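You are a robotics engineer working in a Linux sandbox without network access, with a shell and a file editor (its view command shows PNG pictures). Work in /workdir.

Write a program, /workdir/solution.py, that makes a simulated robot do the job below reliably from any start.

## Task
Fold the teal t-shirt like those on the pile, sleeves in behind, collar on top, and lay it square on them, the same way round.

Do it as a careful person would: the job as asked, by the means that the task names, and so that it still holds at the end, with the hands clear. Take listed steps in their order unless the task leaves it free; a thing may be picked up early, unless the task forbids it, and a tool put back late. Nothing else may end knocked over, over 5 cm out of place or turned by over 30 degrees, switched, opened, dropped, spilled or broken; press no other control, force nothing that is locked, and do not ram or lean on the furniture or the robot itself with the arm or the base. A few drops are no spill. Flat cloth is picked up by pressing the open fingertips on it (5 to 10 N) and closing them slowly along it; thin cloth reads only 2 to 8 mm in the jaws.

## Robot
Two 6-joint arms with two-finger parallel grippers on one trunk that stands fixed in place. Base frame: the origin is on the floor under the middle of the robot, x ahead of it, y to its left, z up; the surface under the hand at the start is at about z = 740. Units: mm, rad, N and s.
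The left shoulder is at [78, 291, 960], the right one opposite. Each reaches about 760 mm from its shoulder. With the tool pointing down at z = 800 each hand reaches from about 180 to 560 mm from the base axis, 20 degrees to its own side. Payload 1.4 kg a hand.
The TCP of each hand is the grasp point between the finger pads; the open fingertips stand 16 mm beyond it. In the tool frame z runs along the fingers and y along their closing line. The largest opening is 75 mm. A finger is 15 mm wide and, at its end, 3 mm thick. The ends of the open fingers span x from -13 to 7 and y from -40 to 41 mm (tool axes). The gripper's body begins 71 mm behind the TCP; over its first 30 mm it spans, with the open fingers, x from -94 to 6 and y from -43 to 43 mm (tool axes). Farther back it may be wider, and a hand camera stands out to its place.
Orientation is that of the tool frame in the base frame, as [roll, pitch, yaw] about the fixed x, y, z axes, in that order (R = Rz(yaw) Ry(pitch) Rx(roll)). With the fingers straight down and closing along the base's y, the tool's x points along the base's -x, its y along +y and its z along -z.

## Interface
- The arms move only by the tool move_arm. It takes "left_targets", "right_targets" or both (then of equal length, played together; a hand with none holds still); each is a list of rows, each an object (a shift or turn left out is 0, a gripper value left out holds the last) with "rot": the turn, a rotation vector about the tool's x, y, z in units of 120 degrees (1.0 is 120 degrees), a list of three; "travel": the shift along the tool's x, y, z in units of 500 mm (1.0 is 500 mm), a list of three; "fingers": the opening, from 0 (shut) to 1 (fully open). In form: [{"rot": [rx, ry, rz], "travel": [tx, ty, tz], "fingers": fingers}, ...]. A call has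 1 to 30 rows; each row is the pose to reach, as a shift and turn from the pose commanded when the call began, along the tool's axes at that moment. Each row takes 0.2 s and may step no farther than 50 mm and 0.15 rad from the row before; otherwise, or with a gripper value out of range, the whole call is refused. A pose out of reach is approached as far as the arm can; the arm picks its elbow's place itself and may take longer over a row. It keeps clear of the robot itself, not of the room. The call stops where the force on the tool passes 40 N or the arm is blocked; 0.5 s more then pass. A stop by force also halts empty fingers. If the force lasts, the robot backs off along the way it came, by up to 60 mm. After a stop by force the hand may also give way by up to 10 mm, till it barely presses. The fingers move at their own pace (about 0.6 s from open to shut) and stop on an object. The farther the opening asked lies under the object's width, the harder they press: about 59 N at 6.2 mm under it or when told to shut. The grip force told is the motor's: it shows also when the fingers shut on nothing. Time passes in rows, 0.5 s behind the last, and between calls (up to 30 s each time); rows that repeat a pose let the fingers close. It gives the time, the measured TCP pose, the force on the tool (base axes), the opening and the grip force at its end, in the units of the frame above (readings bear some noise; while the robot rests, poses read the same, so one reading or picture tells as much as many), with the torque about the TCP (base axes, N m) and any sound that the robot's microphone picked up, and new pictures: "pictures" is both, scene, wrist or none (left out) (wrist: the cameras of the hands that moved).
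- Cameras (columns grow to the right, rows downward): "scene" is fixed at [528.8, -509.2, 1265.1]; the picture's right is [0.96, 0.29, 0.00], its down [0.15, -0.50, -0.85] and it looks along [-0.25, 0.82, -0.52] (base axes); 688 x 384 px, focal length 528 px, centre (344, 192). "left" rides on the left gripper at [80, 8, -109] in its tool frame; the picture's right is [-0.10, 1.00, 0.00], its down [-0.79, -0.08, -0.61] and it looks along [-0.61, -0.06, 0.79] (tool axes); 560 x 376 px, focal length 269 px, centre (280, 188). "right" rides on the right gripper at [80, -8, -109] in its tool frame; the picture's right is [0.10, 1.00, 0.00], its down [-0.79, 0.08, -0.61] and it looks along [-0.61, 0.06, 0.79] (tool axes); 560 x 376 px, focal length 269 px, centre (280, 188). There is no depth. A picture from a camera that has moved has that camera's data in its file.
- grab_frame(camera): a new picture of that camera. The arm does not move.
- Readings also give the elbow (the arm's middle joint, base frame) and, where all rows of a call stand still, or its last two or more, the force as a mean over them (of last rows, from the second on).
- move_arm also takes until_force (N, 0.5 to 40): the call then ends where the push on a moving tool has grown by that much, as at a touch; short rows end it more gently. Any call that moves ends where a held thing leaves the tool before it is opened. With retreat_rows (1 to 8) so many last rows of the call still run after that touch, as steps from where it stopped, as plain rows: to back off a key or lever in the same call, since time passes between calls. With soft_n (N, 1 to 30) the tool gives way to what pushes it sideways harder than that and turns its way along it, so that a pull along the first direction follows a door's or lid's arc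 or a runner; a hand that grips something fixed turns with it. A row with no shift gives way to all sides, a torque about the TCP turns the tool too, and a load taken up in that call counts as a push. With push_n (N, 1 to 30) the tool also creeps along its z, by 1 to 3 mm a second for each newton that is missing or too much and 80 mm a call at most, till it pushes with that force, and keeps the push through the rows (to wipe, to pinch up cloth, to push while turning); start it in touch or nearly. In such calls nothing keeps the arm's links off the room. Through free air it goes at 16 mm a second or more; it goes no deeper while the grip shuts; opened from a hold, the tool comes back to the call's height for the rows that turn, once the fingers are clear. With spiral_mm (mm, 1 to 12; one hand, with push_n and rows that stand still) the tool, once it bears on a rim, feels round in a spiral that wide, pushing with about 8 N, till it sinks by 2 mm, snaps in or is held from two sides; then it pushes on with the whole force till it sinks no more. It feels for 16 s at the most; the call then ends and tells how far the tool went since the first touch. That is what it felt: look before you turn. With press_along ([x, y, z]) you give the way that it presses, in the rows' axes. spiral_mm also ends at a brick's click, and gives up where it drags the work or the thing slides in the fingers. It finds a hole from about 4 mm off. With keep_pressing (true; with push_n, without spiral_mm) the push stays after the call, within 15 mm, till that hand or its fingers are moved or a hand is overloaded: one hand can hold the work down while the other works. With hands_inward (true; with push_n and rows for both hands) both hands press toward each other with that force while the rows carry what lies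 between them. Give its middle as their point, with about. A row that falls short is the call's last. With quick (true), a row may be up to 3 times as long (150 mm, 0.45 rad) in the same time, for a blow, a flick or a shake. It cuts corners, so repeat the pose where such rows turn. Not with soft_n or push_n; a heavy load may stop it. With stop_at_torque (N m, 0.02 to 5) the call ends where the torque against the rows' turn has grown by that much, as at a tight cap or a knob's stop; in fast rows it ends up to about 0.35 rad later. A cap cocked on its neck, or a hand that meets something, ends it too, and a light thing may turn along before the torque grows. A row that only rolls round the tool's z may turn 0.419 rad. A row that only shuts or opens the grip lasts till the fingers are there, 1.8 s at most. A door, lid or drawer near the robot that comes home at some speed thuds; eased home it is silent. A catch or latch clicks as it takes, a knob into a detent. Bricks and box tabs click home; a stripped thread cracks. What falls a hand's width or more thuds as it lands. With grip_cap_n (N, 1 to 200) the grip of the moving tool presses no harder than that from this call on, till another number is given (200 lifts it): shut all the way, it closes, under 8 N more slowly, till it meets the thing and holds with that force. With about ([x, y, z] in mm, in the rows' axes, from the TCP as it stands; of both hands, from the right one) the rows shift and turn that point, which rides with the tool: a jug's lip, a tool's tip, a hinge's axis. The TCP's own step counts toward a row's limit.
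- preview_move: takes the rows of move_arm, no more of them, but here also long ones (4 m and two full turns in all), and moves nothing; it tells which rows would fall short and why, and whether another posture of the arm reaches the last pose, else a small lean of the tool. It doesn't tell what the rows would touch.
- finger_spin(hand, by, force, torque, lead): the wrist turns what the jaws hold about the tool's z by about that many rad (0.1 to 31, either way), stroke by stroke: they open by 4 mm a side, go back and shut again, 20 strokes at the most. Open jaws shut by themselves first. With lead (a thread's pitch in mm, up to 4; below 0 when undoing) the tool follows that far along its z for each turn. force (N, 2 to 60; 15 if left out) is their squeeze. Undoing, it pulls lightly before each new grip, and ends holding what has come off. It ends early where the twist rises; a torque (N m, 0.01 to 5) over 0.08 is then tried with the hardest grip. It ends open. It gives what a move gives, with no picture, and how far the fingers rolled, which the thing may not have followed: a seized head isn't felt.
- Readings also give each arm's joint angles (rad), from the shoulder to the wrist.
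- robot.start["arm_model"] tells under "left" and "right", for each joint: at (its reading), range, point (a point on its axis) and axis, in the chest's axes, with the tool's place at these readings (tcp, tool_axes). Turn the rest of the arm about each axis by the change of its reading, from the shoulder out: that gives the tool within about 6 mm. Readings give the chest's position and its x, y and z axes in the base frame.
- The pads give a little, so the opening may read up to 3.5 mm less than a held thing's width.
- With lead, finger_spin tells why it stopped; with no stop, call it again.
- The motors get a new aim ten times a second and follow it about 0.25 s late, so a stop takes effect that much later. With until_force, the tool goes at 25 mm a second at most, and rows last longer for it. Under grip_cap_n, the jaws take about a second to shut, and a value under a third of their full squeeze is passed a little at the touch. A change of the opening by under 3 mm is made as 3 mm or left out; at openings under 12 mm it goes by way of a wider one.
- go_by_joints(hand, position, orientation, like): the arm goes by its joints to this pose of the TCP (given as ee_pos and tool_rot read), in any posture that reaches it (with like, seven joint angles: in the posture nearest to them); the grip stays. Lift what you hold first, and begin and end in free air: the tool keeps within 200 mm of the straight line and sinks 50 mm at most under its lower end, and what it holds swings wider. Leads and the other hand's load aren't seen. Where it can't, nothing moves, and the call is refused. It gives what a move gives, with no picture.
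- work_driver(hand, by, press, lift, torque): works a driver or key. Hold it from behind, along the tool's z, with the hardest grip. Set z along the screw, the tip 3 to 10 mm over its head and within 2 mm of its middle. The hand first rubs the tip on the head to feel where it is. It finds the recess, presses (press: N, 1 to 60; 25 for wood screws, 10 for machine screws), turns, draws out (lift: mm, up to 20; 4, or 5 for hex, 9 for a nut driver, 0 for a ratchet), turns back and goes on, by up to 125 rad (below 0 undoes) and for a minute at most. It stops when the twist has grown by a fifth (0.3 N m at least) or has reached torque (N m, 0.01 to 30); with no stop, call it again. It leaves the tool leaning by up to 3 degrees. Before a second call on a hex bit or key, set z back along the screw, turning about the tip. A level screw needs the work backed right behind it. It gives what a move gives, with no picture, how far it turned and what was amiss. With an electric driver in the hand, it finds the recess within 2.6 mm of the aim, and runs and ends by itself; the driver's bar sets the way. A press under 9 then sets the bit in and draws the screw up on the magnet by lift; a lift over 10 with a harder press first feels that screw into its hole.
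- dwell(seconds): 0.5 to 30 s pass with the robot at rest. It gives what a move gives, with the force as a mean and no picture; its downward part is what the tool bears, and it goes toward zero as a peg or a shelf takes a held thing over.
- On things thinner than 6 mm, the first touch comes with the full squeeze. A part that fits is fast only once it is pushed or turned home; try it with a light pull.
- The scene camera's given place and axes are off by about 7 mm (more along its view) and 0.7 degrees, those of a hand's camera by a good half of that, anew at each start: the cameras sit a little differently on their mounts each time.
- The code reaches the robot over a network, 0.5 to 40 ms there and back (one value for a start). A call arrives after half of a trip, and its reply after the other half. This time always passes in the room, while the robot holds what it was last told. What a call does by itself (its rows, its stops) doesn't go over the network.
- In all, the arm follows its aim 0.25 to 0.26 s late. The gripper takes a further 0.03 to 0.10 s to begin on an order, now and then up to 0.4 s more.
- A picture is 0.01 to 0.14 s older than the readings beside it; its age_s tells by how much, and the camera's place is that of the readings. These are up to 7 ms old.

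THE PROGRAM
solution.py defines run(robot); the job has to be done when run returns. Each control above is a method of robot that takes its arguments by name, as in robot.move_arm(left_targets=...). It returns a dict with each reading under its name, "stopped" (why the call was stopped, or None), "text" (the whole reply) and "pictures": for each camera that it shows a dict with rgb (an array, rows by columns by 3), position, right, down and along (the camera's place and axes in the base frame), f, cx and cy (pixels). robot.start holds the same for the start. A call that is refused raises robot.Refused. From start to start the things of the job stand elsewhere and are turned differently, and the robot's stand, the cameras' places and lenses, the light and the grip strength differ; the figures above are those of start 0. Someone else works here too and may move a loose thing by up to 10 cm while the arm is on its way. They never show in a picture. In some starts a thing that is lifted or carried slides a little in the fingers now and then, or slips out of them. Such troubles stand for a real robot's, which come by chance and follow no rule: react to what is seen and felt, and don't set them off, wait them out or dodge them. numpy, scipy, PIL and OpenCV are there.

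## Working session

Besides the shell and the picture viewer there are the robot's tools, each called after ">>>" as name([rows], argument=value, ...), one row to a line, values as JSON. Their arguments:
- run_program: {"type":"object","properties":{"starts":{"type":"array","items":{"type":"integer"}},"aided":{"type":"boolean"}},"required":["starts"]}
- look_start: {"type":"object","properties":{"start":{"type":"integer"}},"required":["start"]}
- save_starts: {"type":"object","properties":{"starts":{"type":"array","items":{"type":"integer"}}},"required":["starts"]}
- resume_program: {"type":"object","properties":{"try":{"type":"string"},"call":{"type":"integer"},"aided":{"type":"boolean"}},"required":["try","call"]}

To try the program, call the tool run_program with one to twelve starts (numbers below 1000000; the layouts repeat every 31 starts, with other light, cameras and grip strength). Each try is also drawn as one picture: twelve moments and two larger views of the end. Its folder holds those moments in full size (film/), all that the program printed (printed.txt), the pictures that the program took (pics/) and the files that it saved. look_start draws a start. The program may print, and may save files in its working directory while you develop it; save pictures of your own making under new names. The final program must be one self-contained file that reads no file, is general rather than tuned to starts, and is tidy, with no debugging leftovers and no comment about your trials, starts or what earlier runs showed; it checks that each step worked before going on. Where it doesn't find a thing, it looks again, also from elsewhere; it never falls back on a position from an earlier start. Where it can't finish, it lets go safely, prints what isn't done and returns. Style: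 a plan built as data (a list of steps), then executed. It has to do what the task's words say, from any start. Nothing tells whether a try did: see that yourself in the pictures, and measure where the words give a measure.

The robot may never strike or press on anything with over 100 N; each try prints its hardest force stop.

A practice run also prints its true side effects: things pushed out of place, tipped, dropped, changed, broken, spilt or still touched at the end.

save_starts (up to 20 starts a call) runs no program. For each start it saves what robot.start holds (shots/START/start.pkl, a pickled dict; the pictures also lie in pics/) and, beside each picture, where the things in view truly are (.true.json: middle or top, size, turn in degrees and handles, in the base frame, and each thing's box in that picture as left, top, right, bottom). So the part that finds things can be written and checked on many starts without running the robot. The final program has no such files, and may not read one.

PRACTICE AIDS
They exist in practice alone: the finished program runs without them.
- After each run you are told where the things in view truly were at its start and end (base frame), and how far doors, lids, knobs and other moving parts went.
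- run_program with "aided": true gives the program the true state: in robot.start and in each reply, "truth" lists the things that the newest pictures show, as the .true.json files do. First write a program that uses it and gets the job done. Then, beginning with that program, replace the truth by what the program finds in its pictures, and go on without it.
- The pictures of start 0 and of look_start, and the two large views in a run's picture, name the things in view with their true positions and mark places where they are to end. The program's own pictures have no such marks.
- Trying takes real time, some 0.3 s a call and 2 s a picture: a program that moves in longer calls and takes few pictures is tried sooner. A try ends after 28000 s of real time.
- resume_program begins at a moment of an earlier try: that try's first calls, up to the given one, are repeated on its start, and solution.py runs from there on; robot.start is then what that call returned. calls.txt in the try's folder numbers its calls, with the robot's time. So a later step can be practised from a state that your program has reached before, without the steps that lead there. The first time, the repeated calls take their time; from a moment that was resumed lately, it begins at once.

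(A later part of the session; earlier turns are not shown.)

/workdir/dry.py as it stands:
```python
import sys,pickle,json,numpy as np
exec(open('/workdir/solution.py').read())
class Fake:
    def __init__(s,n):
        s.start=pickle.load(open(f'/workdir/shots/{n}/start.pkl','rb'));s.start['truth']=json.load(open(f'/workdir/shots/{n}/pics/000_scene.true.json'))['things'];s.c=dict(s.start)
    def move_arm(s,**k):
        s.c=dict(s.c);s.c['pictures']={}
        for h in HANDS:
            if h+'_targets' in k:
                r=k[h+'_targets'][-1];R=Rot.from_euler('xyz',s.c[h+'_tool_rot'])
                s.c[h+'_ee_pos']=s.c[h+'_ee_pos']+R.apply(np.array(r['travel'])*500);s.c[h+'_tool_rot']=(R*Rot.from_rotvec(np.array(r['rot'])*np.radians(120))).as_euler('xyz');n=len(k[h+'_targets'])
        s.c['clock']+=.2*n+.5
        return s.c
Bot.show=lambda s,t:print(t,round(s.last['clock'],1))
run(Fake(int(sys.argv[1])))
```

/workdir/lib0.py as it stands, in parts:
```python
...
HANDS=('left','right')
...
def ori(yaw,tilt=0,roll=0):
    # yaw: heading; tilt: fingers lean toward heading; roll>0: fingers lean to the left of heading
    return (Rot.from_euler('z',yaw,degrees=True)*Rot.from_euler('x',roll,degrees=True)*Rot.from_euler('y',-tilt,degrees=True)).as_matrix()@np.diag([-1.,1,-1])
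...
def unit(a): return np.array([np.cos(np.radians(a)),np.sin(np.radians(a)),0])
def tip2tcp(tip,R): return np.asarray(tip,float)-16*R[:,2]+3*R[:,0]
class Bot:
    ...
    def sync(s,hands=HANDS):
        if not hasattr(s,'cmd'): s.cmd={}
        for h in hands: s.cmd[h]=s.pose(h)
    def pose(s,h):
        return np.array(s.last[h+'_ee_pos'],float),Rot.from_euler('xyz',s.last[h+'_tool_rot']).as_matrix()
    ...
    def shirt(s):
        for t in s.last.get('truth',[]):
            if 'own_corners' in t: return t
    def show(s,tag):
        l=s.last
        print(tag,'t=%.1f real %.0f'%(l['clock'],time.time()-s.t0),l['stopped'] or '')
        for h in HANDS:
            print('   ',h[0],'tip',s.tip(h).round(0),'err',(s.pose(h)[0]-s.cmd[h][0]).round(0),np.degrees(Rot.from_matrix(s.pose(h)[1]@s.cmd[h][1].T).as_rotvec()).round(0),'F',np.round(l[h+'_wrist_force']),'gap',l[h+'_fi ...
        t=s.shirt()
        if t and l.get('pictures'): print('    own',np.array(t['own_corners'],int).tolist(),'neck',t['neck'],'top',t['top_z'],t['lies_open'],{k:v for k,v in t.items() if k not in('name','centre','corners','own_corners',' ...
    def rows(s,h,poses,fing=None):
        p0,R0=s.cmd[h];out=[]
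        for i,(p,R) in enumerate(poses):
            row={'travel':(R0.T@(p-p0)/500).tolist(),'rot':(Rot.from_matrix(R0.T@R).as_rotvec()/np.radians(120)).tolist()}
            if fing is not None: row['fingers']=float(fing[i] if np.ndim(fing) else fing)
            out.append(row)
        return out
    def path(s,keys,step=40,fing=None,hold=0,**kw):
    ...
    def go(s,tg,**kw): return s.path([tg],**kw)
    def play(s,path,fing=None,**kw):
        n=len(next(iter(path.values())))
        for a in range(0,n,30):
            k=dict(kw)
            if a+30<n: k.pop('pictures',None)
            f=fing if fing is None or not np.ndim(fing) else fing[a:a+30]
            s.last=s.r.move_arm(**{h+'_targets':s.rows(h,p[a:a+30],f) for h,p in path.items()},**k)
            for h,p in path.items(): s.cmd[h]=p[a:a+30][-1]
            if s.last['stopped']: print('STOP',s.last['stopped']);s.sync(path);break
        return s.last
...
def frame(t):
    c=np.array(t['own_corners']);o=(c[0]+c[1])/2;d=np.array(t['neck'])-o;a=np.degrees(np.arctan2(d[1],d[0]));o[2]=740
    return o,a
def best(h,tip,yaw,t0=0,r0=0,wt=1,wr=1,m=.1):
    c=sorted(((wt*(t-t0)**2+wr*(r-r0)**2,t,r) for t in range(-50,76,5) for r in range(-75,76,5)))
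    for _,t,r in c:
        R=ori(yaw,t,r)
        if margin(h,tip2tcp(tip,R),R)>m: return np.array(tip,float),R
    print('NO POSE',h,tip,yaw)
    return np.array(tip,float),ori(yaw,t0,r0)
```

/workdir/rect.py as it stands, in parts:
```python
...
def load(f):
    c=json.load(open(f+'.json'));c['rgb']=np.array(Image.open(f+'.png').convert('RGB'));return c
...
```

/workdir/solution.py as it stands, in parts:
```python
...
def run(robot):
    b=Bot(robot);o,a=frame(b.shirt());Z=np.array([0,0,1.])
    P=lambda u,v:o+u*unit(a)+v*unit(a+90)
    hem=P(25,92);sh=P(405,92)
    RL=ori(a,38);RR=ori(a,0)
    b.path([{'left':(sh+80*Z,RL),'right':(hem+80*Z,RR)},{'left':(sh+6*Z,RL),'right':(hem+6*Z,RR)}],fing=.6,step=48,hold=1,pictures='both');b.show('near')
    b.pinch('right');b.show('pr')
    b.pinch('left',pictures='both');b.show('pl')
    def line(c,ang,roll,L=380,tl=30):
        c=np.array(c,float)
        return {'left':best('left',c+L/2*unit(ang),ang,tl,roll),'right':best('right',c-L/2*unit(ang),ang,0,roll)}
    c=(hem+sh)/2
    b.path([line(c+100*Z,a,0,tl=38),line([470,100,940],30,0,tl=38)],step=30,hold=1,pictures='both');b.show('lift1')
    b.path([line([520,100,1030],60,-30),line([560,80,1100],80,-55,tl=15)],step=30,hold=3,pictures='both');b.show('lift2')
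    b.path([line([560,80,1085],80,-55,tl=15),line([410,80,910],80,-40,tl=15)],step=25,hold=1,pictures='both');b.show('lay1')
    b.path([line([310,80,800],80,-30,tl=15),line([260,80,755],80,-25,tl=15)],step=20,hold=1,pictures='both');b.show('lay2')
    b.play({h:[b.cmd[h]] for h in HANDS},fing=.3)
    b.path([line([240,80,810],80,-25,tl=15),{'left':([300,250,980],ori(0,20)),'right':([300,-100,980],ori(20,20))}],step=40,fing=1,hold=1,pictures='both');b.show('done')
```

>>> run_program(starts=[0,10], aided=true)

```text
start 0: the program ran to its end; ended at 23 s after 9 calls; force stops 0; side effects: none; picture: runs/005_start0/film.png
truly, at the start (base frame, mm): teal t-shirt middle [488.0, 23.0, 742.0], its own corners (two of the hem, then the upper outer ends) [[236.0, 156.0, 742.0], [282.0, -174.0, 742.0], [637.0, -211.0, 743.0], [567.0, 289.0, 743.0]], the middle of its top edge [689.0, 51.0, 742.0], 100% lying open; folded teal t-shirt middle [380.0, -452.0, 771.0], turned -90.0 degrees; folded teal t-shirt middle [390.0, -449.0, 750.0], turned -92.0 degrees
truly, at the end (base frame, mm): teal t-shirt middle [472.0, 84.0, 747.0], its own corners (two of the hem, then the upper outer ends) [[299.0, -76.0, 742.0], [424.0, -136.0, 742.0], [707.0, 51.0, 744.0], [525.0, 181.0, 741.0]], the middle of its top edge [550.0, 263.0, 742.0], 69% lying open
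0.] F [ 0. -1.  1.] gap 45.0 0.0
    r tip [274.  89. 752.] err [3. 3. 6.] [ 1. -0.  0.] F [-0. -1.  0.] gap 45.0 0.0
    own [[236, 156, 742], [282, -174, 742], [637, -211, 743], [567, 289, 743]] neck [689.0, 51.0, 742.0] top 748.0 1.0 
pr t=5.9 real 23 
    l tip [652. 135. 756.] err [ 4. -3. 10.] [-1. -1.  0.] F [ 0. -0.  2.] gap 45.0 0.1
    r tip [273.  94. 745.] err [2. 8. 5.] [ 2. -0.  0.] F [-1. -2.  8.] gap 2.1 59.2
pl t=9.8 real 51 
    l tip [662. 133. 749.] err [14. -4.  5.] [-1. -3. -0.] F [-9.  3. 10.] gap 2.7 59.5
    r tip [274.  94. 745.] err [2. 8. 5.] [ 2. -0.  0.] F [-1. -1.  8.] gap 2.1 58.9
    own [[243, 145, 742], [277, -150, 753], [631, -202, 743], [580, 270, 742]] neck [688.0, 59.0, 742.0] top 760.0 0.98 
lift1 t=11.2 real 62 
    l tip [644. 140. 799.] err [   9.  -50. -139.] [ -2.   6. -22.] F [-5.  1. -1.] gap 2.7 59.2
    r tip [272.  84. 811.] err [ -34.   80. -128.] [ -1.   0. -22.] F [ 1. -0. -1.] gap 2.1 59.2
    own [[239, 89, 745], [272, -143, 753], [629, -186, 743], [559, 254, 743]] neck [677.0, 76.0, 752.0] top 819.0 0.87 
UNREACHABLE right [ 0.04 -0.   -0.01  0.01  0.08  0.17  0.18  0.2   0.23  0.26  0.29  0.29
  0.29  0.29]
lift2 t=14.6 real 88 
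    l tip [648. 219. 959.] err [  56.  -42. -140.] [ -1.   7. -23.] F [ 3. -1.  0.] gap 2.4 59.0
    r tip [435. -95. 971.] err [ -91.   17. -129.] [  1.   1. -22.] F [2. 5. 0.] gap 1.8 58.8
    own [[422, -120, 899], [425, -140, 747], [707, 31, 742], [599, 175, 817]] neck [671.0, 215.0, 876.0] top 978.0 0.25 
lay1 t=17.5 real 112 
    l tip [497. 274. 791.] err [  54.   12. -118.] [ -2.   5. -22.] F [ 1. -0.  2.] gap 2.4 59.7
    r tip [300. -44. 792.] err [ -77.   67. -118.] [  1.  -1. -22.] F [ 0. -1.  1.] gap 1.8 59.3
    own [[298, -79, 742], [424, -136, 742], [708, 43, 745], [532, 181, 741]] neck [558.0, 259.0, 744.0] top 807.0 0.61 
lay2 t=18.4 real 122 
    l tip [474. 284. 773.] err [176.  22.  17.] [ -8. -12. -22.] F [1. 0. 3.] gap 2.4 59.2
    r tip [280. -35. 768.] err [50. 76. 11.] [ -4. -13. -22.] F [ 0. -0.  2.] gap 1.8 58.9
    own [[296, -79, 742], [424, -136, 742], [707, 51, 745], [525, 181, 741]] neck [548.0, 262.0, 742.0] top 789.0 0.66 
done t=22.5 real 136 
    l tip [432. 309. 986.] err [130.  64.   3.] [ -8. -12. -21.] F [3. 1. 1.] gap 75.0 0.1
    r tip [300. -32. 995.] err [-3. 73. 13.] [ -6. -12. -21.] F [-1.  0. -2.] gap 75.0 0.2
    own [[299, -76, 742], [424, -136, 742], [707, 51, 744], [525, 181, 741]] neck [550.0, 263.0, 742.0] top 770.0 0.69

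start 10: the program ran to its end; ended at 22 s after 9 calls; force stops 0; side effects: none; picture: runs/005_start10/film.png
truly, at the start (base frame, mm): teal t-shirt middle [456.0, 73.0, 742.0], its own corners (two of the hem, then the upper outer ends) [[211.0, 218.0, 742.0], [240.0, -113.0, 742.0], [592.0, -169.0, 743.0], [548.0, 334.0, 743.0]], the middle of its top edge [658.0, 90.0, 742.0], 100% lying open; folded teal t-shirt middle [394.0, -312.0, 771.0], turned -100.0 degrees; folded teal t-shirt middle [404.0, -315.0, 750.0], turned -103.0 degrees
truly, at the end (base frame, mm): teal t-shirt middle [475.0, 211.0, 752.0], its own corners (two of the hem, then the upper outer ends) [[448.0, 328.0, 742.0], [485.0, 13.0, 742.0], [635.0, 323.0, 745.0], [436.0, 218.0, 755.0]], the middle of its top edge [377.0, 294.0, 742.0], 43% lying open; folded teal t-shirt middle [394.0, -312.0, 771.0], turned -100.0 degrees; folded teal t-shirt middle [404.0, -315.0, 750.0], turned -103.0 degrees
 [ 4. -1.  9.] [-0. -0. -0.] F [-0. -0.  1.] gap 44.9 0.1
    r tip [244. 151. 755.] err [1. 5. 9.] [ 1. -0.  0.] F [-0. -0.  2.] gap 44.9 0.2
    own [[211, 218, 742], [240, -113, 742], [592, -169, 743], [548, 334, 743]] neck [658.0, 90.0, 742.0] top 748.0 1.0 
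pr t=4.0 real 8 
    l tip [625. 178. 755.] err [ 4. -1.  9.] [-0. -0. -0.] F [-0.  0.  1.] gap 44.9 0.1
    r tip [244. 151. 749.] err [1. 5. 5.] [ 1. -0.  0.] F [-2. -2.  3.] gap 44.9 0.1
pl t=7.7 real 35 
    l tip [635. 176. 742.] err [13. -3.  5.] [-1. -3.  0.] F [-6.  1.  7.] gap 2.3 57.6
    r tip [244. 151. 749.] err [1. 5. 5.] [ 1. -0.  0.] F [ 0. -2.  2.] gap 44.9 0.0
    own [[216, 219, 742], [242, -113, 743], [594, -167, 742], [566, 312, 741]] neck [660.0, 92.0, 742.0] top 752.0 1.0 
lift1 t=10.7 real 58 
    l tip [634. 194. 919.] err [ -1.  -0. -21.] [-1.  0. -1.] F [-10.   4.  -3.] gap 2.3 58.3
    r tip [303.   9. 928.] err [ -2.   4. -12.] [-1.  1. -0.] F [-1. -2. -2.] gap 44.9 0.1
    own [[296, 253, 742], [326, -77, 742], [688, -46, 742], [629, 182, 776]] neck [674.0, 180.0, 839.0] top 923.0 0.73 
UNREACHABLE right [ 0.04 -0.   -0.01  0.01  0.08  0.17  0.18  0.2   0.23  0.26  0.29  0.29
  0.29  0.29]
lift2 t=14.1 real 78 
    l tip [ 593.  265. 1065.] err [  0.  -3. -35.] [ 1.  2. -0.] F [ 4. -1.  1.] gap 2.0 57.7
    r tip [ 528. -102. 1089.] err [  1.   5. -11.] [-0.  0.  0.] F [3. 4. 2.] gap 44.9 0.0
    own [[448, 328, 742], [485, 12, 742], [658, 313, 749], [589, 232, 935]] neck [594.0, 307.0, 996.0] top 1079.0 0.32 
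lay1 t=17.0 real 98 
    l tip [444. 267. 884.] err [  1.  -0. -25.] [-0.  0. -0.] F [ 5.  1. -1.] gap 2.0 58.3
    r tip [ 378. -107.  904.] err [ 1.  1. -6.] [-1.  0. -0.] F [ 1.  2. -0.] gap 44.9 0.0
    own [[448, 328, 742], [485, 13, 742], [638, 327, 743], [456, 213, 762]] neck [438.0, 298.0, 809.0] top 900.0 0.35 
lay2 t=19.8 real 119 
    l tip [313. 264. 747.] err [19. -3. -9.] [-1. -4. -0.] F [-0.  1.  4.] gap 2.0 58.0
    r tip [ 244. -104.  767.] err [17.  3. 12.] [-0. -2. -0.] F [1. 0. 2.] gap 44.9 0.0
    own [[448, 328, 742], [485, 13, 742], [635, 323, 745], [435, 219, 755]] neck [377.0, 294.0, 742.0] top 789.0 0.43 
done t=22.1 real 131 
    l tip [299. 263. 770.] err [  -1.    8. -211.] [-25. -14.  77.] F [ 2.  1. -2.] gap 74.5 0.1
    r tip [ 248. -106.  774.] err [ -52.   -5. -206.] [-34.  -9.  53.] F [ 4. -0. -2.] gap 74.5 0.2
    own [[448, 328, 742], [485, 13, 742], [635, 323, 745], [436, 218, 755]] neck [377.0, 294.0, 742.0] top 787.0 0.43
```

```bash
cd /workdir; ls runs; cat runs/*_start10/printed.txt
```

```text
002_start1
004_start0
005_start0
005_start10
near t=2.6 real 3 
    l tip [625. 178. 755.] err [ 4. -1.  9.] [-0. -0. -0.] F [-0. -0.  1.] gap 44.9 0.1
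    r tip [244. 151. 755.] err [1. 5. 9.] [ 1. -0.  0.] F [-0. -0.  2.] gap 44.9 0.2
    own [[211, 218, 742], [240, -113, 742], [592, -169, 743], [548, 334, 743]] neck [658.0, 90.0, 742.0] top 748.0 1.0 
pr t=4.0 real 8 
    l tip [625. 178. 755.] err [ 4. -1.  9.] [-0. -0. -0.] F [-0.  0.  1.] gap 44.9 0.1
    r tip [244. 151. 749.] err [1. 5. 5.] [ 1. -0.  0.] F [-2. -2.  3.] gap 44.9 0.1
pl t=7.7 real 35 
    l tip [635. 176. 742.] err [13. -3.  5.] [-1. -3.  0.] F [-6.  1.  7.] gap 2.3 57.6
    r tip [244. 151. 749.] err [1. 5. 5.] [ 1. -0.  0.] F [ 0. -2.  2.] gap 44.9 0.0
    own [[216, 219, 742], [242, -113, 743], [594, -167, 742], [566, 312, 741]] neck [660.0, 92.0, 742.0] top 752.0 1.0 
lift1 t=10.7 real 58 
    l tip [634. 194. 919.] err [ -1.  -0. -21.] [-1.  0. -1.] F [-10.   4.  -3.] gap 2.3 58.3
    r tip [303.   9. 928.] err [ -2.   4. -12.] [-1.  1. -0.] F [-1. -2. -2.] gap 44.9 0.1
    own [[296, 253, 742], [326, -77, 742], [688, -46, 742], [629, 182, 776]] neck [674.0, 180.0, 839.0] top 923.0 0.73 
UNREACHABLE right [ 0.04 -0.   -0.01  0.01  0.08  0.17  0.18  0.2   0.23  0.26  0.29  0.29
  0.29  0.29]
lift2 t=14.1 real 78 
    l tip [ 593.  265. 1065.] err [  0.  -3. -35.] [ 1.  2. -0.] F [ 4. -1.  1.] gap 2.0 57.7
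    r tip [ 528. -102. 1089.] err [  1.   5. -11.] [-0.  0.  0.] F [3. 4. 2.] gap 44.9 0.0
    own [[448, 328, 742], [485, 12, 742], [658, 313, 749], [589, 232, 935]] neck [594.0, 307.0, 996.0] top 1079.0 0.32 
lay1 t=17.0 real 98 
    l tip [444. 267. 884.] err [  1.  -0. -25.] [-0.  0. -0.] F [ 5.  1. -1.] gap 2.0 58.3
    r tip [ 378. -107.  904.] err [ 1.  1. -6.] [-1.  0. -0.] F [ 1.  2. -0.] gap 44.9 0.0
    own [[448, 328, 742], [485, 13, 742], [638, 327, 743], [456, 213, 762]] neck [438.0, 298.0, 809.0] top 900.0 0.35 
lay2 t=19.8 real 119 
    l tip [313. 264. 747.] err [19. -3. -9.] [-1. -4. -0.] F [-0.  1.  4.] gap 2.0 58.0
    r tip [ 244. -104.  767.] err [17.  3. 12.] [-0. -2. -0.] F [1. 0. 2.] gap 44.9 0.0
    own [[448, 328, 742], [485, 13, 742], [635, 323, 745], [435, 219, 755]] neck [377.0, 294.0, 742.0] top 789.0 0.43 
done t=22.1 real 131 
    l tip [299. 263. 770.] err [  -1.    8. -211.] [-25. -14.  77.] F [ 2.  1. -2.] gap 74.5 0.1
    r tip [ 248. -106.  774.] err [ -52.   -5. -206.] [-34.  -9.  53.] F [ 4. -0. -2.] gap 74.5 0.2
    own [[448, 328, 742], [485, 13, 742], [635, 323, 745], [436, 218, 755]] neck [377.0, 294.0, 742.0] top 787.0 0.43 
```

View /workdir/runs/005_start0/film.png

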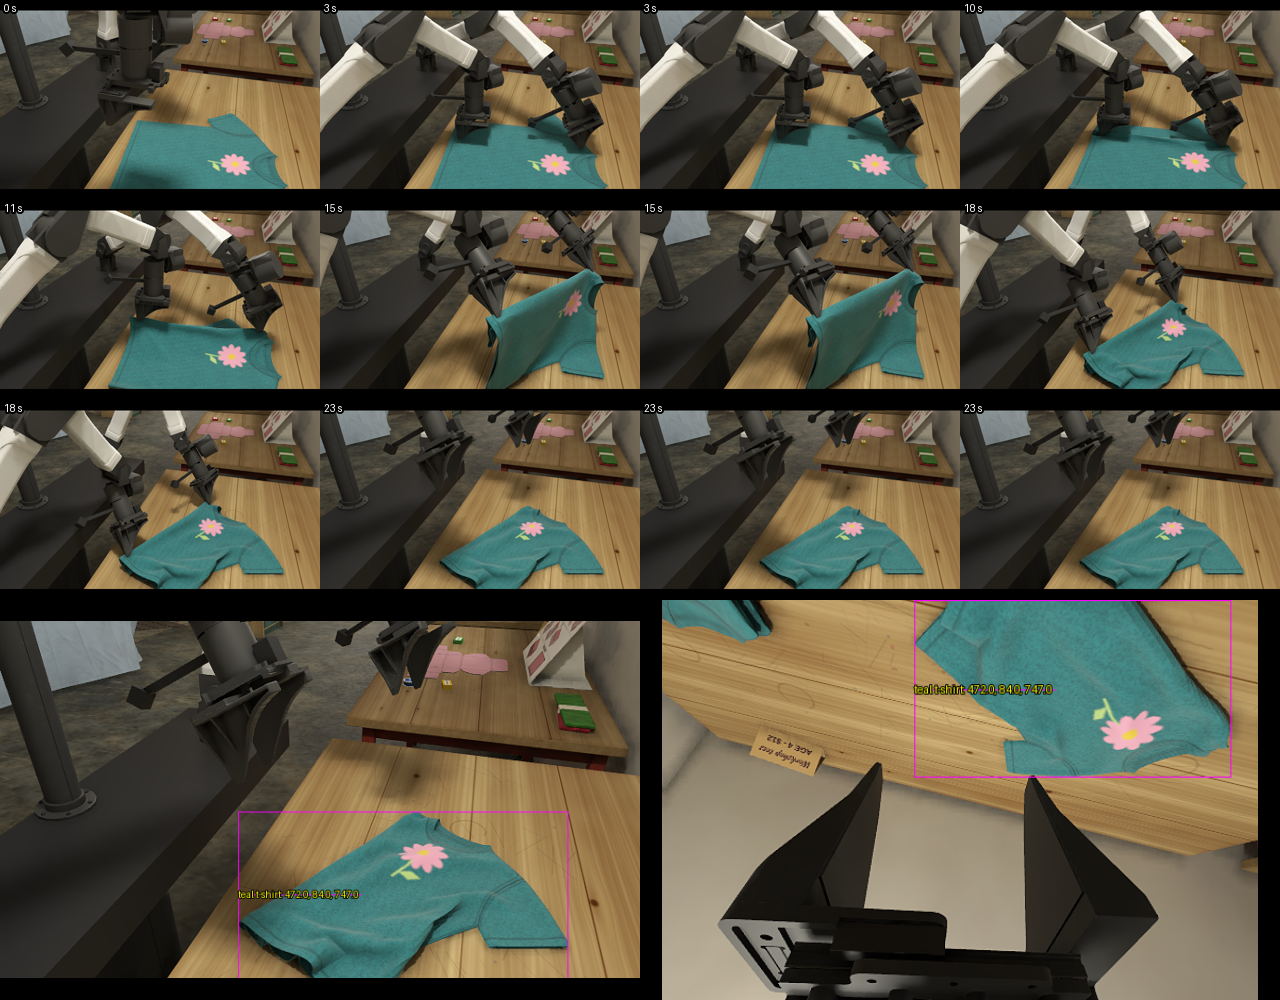

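View /workdir/runs/005_start10/film.png

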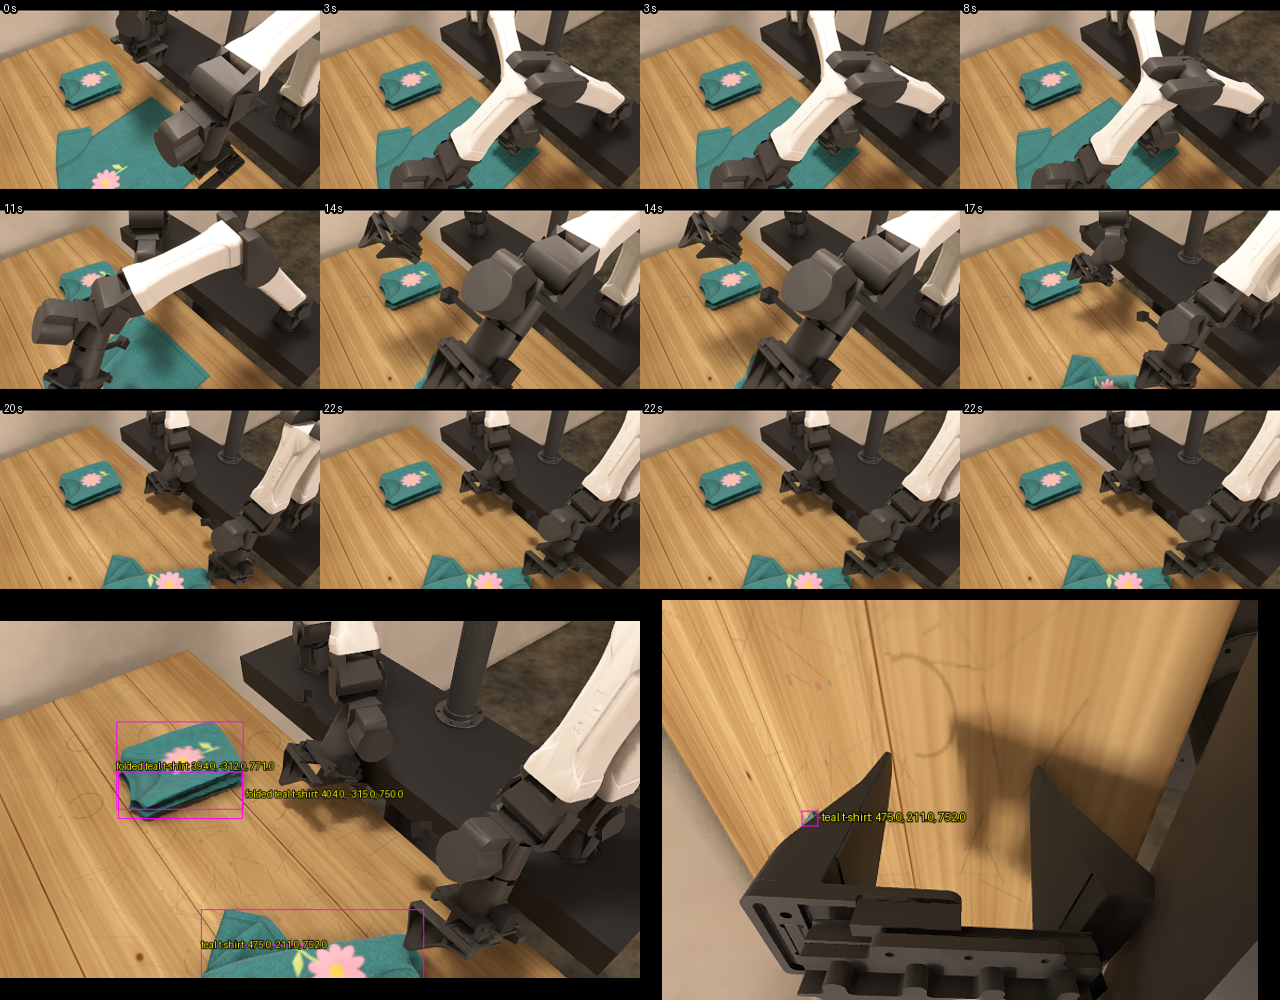

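```bash
cd /workdir; python3 - <<'E'
s=open('lib0.py').read()
s=s.replace("""            if s.last['stopped']: print('STOP',s.last['stopped']);s.sync(path);break""","""            x=[l for l in s.last['text'].split('\\n') if not l.startswith(('clock','left_','right_','chest','left joints','right joints'))]
            if x: print('NOTE',x)
            if s.last['stopped'] or any('commanded pose is now' in l for l in x): s.sync(path);break""")
open('lib0.py','w').write(s)
E
cat > e3.py <<'E'
def run(robot):
    b=Bot(robot)
    b.go({'left':([300,400,950],ori(0,10)),'right':([300,-400,950],ori(0,10))})
    def pv(tg):
        r=robot.preview_move(**{h+'_targets':b.rows(h,[(tip2tcp(p,R),R) for p,R in v]) for h,v in tg.items()})
        return r['text']
    for yaw,tilt,roll in ((0,0,0),(80,0,0),(80,0,-25),(80,0,25),(-60,0,0),(0,-20,0)):
        for z in (742,850):
            print(yaw,tilt,roll,z,pv({'right':[([x,-100,z],ori(yaw,tilt,roll)) for x in range(340,99,-20)]}))
    print(pv({'left':[([625,178,745],ori(5,38))]*12,'right':[([244,y,745],ori(5))  for y in range(0,240,20)]}))
    print(b.go({'right':([150,-100,800],ori(0))})['text'])
E
cat lib0.py e3.py > solution.py
```

```text
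(no output)
```

>>> run_program(starts=[10])

```text
start 10: the program ran to its end; ended at 5 s after 15 calls; force stops 0; side effects: none; picture: runs/006_start10/film.png
truly, at the start (base frame, mm): teal t-shirt middle [456.0, 73.0, 742.0], its own corners (two of the hem, then the upper outer ends) [[211.0, 218.0, 742.0], [240.0, -113.0, 742.0], [592.0, -169.0, 743.0], [548.0, 334.0, 743.0]], the middle of its top edge [658.0, 90.0, 742.0], 100% lying open; folded teal t-shirt middle [394.0, -312.0, 771.0], turned -100.0 degrees; folded teal t-shirt middle [404.0, -315.0, 750.0], turned -103.0 degrees
truly, at the end (base frame, mm): teal t-shirt middle [456.0, 73.0, 742.0], its own corners (two of the hem, then the upper outer ends) [[211.0, 218.0, 742.0], [240.0, -113.0, 742.0], [592.0, -169.0, 743.0], [548.0, 334.0, 743.0]], the middle of its top edge [658.0, 90.0, 742.0], 100% lying open; folded teal t-shirt middle [394.0, -312.0, 771.0], turned -100.0 degrees; folded teal t-shirt middle [404.0, -315.0, 750.0], turned -103.0 degrees
fall short: row 8, 9, 10, 11, 12, 13 (row 8: the arm would meet the robot's body; short by 19.0 mm and 0.0 rad; no clear posture reaches the last pose from here)
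80 0 25 742 right hand would fall short: row 9, 10, 11, 12, 13 (row 9: the arm would meet the robot's body; short by 16.0 mm and 0.0 rad; no clear posture reaches the last pose from here)
80 0 25 850 right hand would fall short: row 12, 13 (row 12: the arm would meet the robot's body; short by 12.0 mm and 0.0 rad; no clear posture reaches the last pose from here)
-60 0 0 742 right hand would fall short: row 8, 9, 10, 11, 12, 13 (row 8: the arm would meet the robot's body; short by 22.0 mm and 0.0 rad; no clear posture reaches the last pose from here)
-60 0 0 850 right hand would fall short: row 8, 9, 10, 11, 12, 13 (row 8: the arm would meet the robot's body; short by 4.0 mm and 0.0 rad; no clear posture reaches the last pose from here)
0 -20 0 742 right hand would fall short: row 11, 12, 13 (row 11: the arm would meet the robot's body; short by 17.0 mm and 0.0 rad; no clear posture reaches the last pose from here)
0 -20 0 850 right hand would fall short: row 10, 11, 12, 13 (row 10: the arm would meet the robot's body; short by 14.0 mm and 0.0 rad; no clear posture reaches the last pose from here)
right hand would fall short: row 11, 12 (row 11: the arm can't take that pose from this posture; short by 18.0 mm and 0.0 rad; no clear posture reaches the last pose from here)
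NOTE ["right hand out of reach, approached as far as the arm can: row 9 (row 9: the arm would meet the robot's body; short by 23.0 mm and 0.017 rad)"]
clock: 5.1
left_ee_pos: [295.0, 398.9, 964.6]
left_tool_rot: [3.138, 0.159, -3.136]
left_wrist_force: [2.0, -0.6, 0.2]
left_moment: [0.06, 0.03, 0.04]
left_finger_gap: 74.9
left_grip_force: 0.0
left_joint angles: [-0.372, -0.045, 0.0, 1.915, 1.122, 1.517, -0.361]
left_elbow: [67.0, 303.0, 1224.0]
right_ee_pos: [169.1, -149.3, 842.1]
right_tool_rot: [3.14, 0.023, -3.135]
right_wrist_force: [-1.2, -1.9, 1.0]
right_moment: [-0.01, 0.05, 0.05]
right_finger_gap: 74.9
right_grip_force: 0.1
right_joint angles: [0.791, -0.072, 0.0, 2.471, 0.726, 1.587, 0.784]
right_elbow: [60.9, -298.9, 1222.9]
right hand out of reach, approached as far as the arm can: row 9 (row 9: the arm would meet the robot's body; short by 23.0 mm and 0.017 rad)
right joints allow a turn about the tool's z of: [0.0, 0.0]
chest position: [0.1, -0.0, 960.0]
chest axes: [[1.0, 0.0, 0.0], [0.0, 1.0, 0.0], [0.0, 0.0, 1.0]]
```

```bash
cd /workdir; cut -c1-700 runs/006*/printed.txt | head -40
```

```text
0 0 0 742 right hand would fall short: row 10, 11, 12, 13 (row 10: the arm would meet the robot's body; short by 15.0 mm and 0.0 rad; no clear posture reaches the last pose from here)
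0 0 0 850 right hand would fall short: row 10, 11, 12, 13 (row 10: the arm would meet the robot's body; short by 14.0 mm and 0.0 rad; no clear posture reaches the last pose from here)
80 0 0 742 right hand would fall short: row 7, 8, 9, 10, 11, 12, 13 (row 7: the arm would meet the robot's body; short by 9.0 mm and 0.0 rad; no clear posture reaches the last pose from here)
80 0 0 850 right hand would fall short: row 8, 9, 10, 11, 12, 13 (row 8: the arm would meet the robot's body; short by 8.0 mm and 0.0 rad; no clear posture reaches the last pose from here)
80 0 -25 742 right hand would fall short: row 6, 7, 8, 9, 10, 11, 12, 13 (row 6: the arm would meet the robot's body; short by 8.0 mm and 0.0 rad; no clear posture reaches the last pose from here)
80 0 -25 850 right hand would fall short: row 8, 9, 10, 11, 12, 13 (row 8: the arm would meet the robot's body; short by 19.0 mm and 0.0 rad; no clear posture reaches the last pose from here)
80 0 25 742 right hand would fall short: row 9, 10, 11, 12, 13 (row 9: the arm would meet the robot's body; short by 16.0 mm and 0.0 rad; no clear posture reaches the last pose from here)
80 0 25 850 right hand would fall short: row 12, 13 (row 12: the arm would meet the robot's body; short by 12.0 mm and 0.0 rad; no clear posture reaches the last pose from here)
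-60 0 0 742 right hand would fall short: row 8, 9, 10, 11, 12, 13 (row 8: the arm would meet the robot's body; short by 22.0 mm and 0.0 rad; no clear posture reaches the last pose from here)
-60 0 0 850 right hand would fall short: row 8, 9, 10, 11, 12, 13 (row 8: the arm would meet the robot's body; short by 4.0 mm and 0.0 rad; no clear posture reaches the last pose from here)
0 -20 0 742 right hand would fall short: row 11, 12, 13 (row 11: the arm would meet the robot's body; short by 17.0 mm and 0.0 rad; no clear posture reaches the last pose from here)
0 -20 0 850 right hand would fall short: row 10, 11, 12, 13 (row 10: the arm would meet the robot's body; short by 14.0 mm and 0.0 rad; no clear posture reaches the last pose from here)
right hand would fall short: row 11, 12 (row 11: the arm can't take that pose from this posture; short by 18.0 mm and 0.0 rad; no clear posture reaches the last pose from here)
NOTE ["right hand out of reach, approached as far as the arm can: row 9 (row 9: the arm would meet the robot's body; short by 23.0 mm and 0.017 rad)"]
clock: 5.1
left_ee_pos: [295.0, 398.9, 964.6]
left_tool_rot: [3.138, 0.159, -3.136]
left_wrist_force: [2.0, -0.6, 0.2]
left_moment: [0.06, 0.03, 0.04]
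left_finger_gap: 74.9
left_grip_force: 0.0
left_joint angles: [-0.372, -0.045, 0.0, 1.915, 1.122, 1.517, -0.361]
left_elbow: [67.0, 303.0, 1224.0]
right_ee_pos: [169.1, -149.3, 842.1]
right_tool_rot: [3.14, 0.023, -3.135]
right_wrist_force: [-1.2, -1.9, 1.0]
right_moment: [-0.01, 0.05, 0.05]
right_finger_gap: 74.9
right_grip_force: 0.1
right_joint angles: [0.791, -0.072, 0.0, 2.471, 0.726, 1.587, 0.784]
right_elbow: [60.9, -298.9, 1222.9]
right hand out of reach, approached as far as the arm can: row 9 (row 9: the arm would meet the robot's body; short by 23.0 mm and 0.017 rad)
right joints allow a turn about the tool's z of: [0.0, 0.0]
chest position: [0.1, -0.0, 960.0]
chest axes: [[1.0, 0.0, 0.0], [0.0, 1.0, 0.0], [0.0, 0.0, 1.0]]
```

```bash
cd /workdir; python3 - <<'E'
import pickle
s=open('lib0.py').read()
s=s.replace("any('commanded pose is now' in l for l in x)","any('commanded pose is now' in l or 'out of reach' in l for l in x)")
ids={round(pickle.load(open(f'shots/{i}/start.pkl','rb'))['pictures']['scene']['position'][0]):i for i in range(31)}
print(len(ids))
s+="IDS=%r\nZ=np.array([0,0,1.])\ndef sid(robot): return IDS.get(round(robot.start.get('pictures',{}).get('scene',{'position':[0]})['position'][0]),-1)\n"%ids
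s+='''
def settle(b,tg,**kw):
    # one correction by the measured error
    for h in tg: b.cmd[h]=b.pose(h)
    return b.go(tg,**kw)
def pinch2(b,hs,n=7,**kw):
    al=np.mean([b.cmd[h][1].T@[0,0,-1.] for h in hs],0);g=b.last[hs[0]+'_finger_gap']/75
    b.play({h:[b.cmd[h]]*8 for h in hs},fing=[g]*6+[0,0],push_n=n,press_along=(al/np.linalg.norm(al)).tolist(),**kw)
    for h in hs: b.cmd[h]=(np.r_[b.cmd[h][0][:2],b.pose(h)[0][2]-12],b.cmd[h][1])
def look(b,tag,fing=1,**kw):
    b.go({'left':([330,230,1010],ori(-10,8)),'right':([330,-60,1010],ori(10,8))},step=48,fing=fing,hold=1,pictures='both');b.show(tag);b.sync()
'''
open('lib0.py','w').write(s)
E
cat > e4.py <<'E'
def under(b,o,a,s,roll,op=.55):
    P=lambda u,v,z:o+u*unit(a)+v*unit(a+90)+z*Z
    def line(i,z,r=0,sl=0):
        return {'left':best('left',P(400-sl,s*(92-i),z),a,15,-s*r),'right':best('right',P(25+sl,s*(92-i),z),a,0,-s*r)}
    b.path([line(0,120),line(0,25)],fing=op,step=48,hold=1);settle(b,line(0,12),pictures='both');b.show('near')
    pinch2(b,HANDS,pictures='both');b.show('pinch')
    b.path([line(15,70),line(70,150),line(150,195,roll/2)],step=30,hold=2,pictures='both');b.show('up')
    b.path([line(150,165,roll/2),line(60,80,roll)],step=25,hold=1,pictures='both');b.show('mid')
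    b.path([line(0,30,roll),line(-15,15,roll)],step=20,hold=1,pictures='both');b.show('down')
    b.play({h:[b.cmd[h]] for h in HANDS},fing=.3)
    b.path([line(-40,60,roll),line(-20,150,0)],step=40)
    look(b,'folded')
def run(robot):
    b=Bot(robot);o,a=frame(b.shirt());k=sid(robot)
    o1,a1=np.array([310,-10,740.]),52
    def grip(o,a,z):
        P=lambda u,v:o+u*unit(a)+v*unit(a+90)+z*Z
        return {'left':(P(190,115),ori(a-15,12)),'right':(P(190,-115),ori(a-15,25))}
    b.path([grip(o,a,100),grip(o,a,10)],step=48,hold=1,pictures='both');b.show('near')
    b.play({h:[b.cmd[h]]*4 for h in HANDS},push_n=3);b.show('press')
    c=o+190*unit(a);c1=o1+190*unit(a1);keys=[]
    for t in np.linspace(0,1,9)[1:]:
        aa=a+t*(a1-a);keys.append(grip(c+t*(c1-c)-190*unit(aa),aa,10))
    b.path(keys,step=16,push_n=3,hold=1,pictures='both');b.show('slid');b.sync()
    b.go(grip(o1,a1,100),step=48)
    look(b,'moved')
    o,a=frame(b.shirt());print(o,a)
    roll={30:0,12:30,16:30,17:0}.get(k,0)
    under(b,o,a,1,roll)
    t=b.shirt();c=np.array(t['own_corners']);d=c[2]-c[1];a=np.degrees(np.arctan2(d[1],d[0]))+13.9;o=c[1]+166.5*unit(a+90);o[2]=740;print(o,a)
    under(b,o,a,-1,roll)
E
cat lib0.py e4.py > solution.py; python3 dry.py 30 | head -12;python3 dry.py 16|head -5
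```

```text
31
near 2.1
press 3.4
slid 8.9
moved 11.7
[ 275. -109.  740.] -2.7702157972001924
near 15.5
pinch 17.6
NO POSE left [ 671.72938645 -186.26444154  935.        ] -2.7702157972001924
UNREACHABLE left [ 0.12  0.12  0.1   0.11  0.11  0.11  0.1  -0.03 -0.19 -0.36 -0.54 -0.73
 -0.92 -1.11 -1.3  -1.3  -1.3 ]
up 21.5
NO POSE left [ 671.72938645 -186.26444154  905.        ] -2.7702157972001924
near 2.1
press 3.4
slid 7.3
moved 10.1
[ 350.5 -134.   740. ] 25.826744369957886
```

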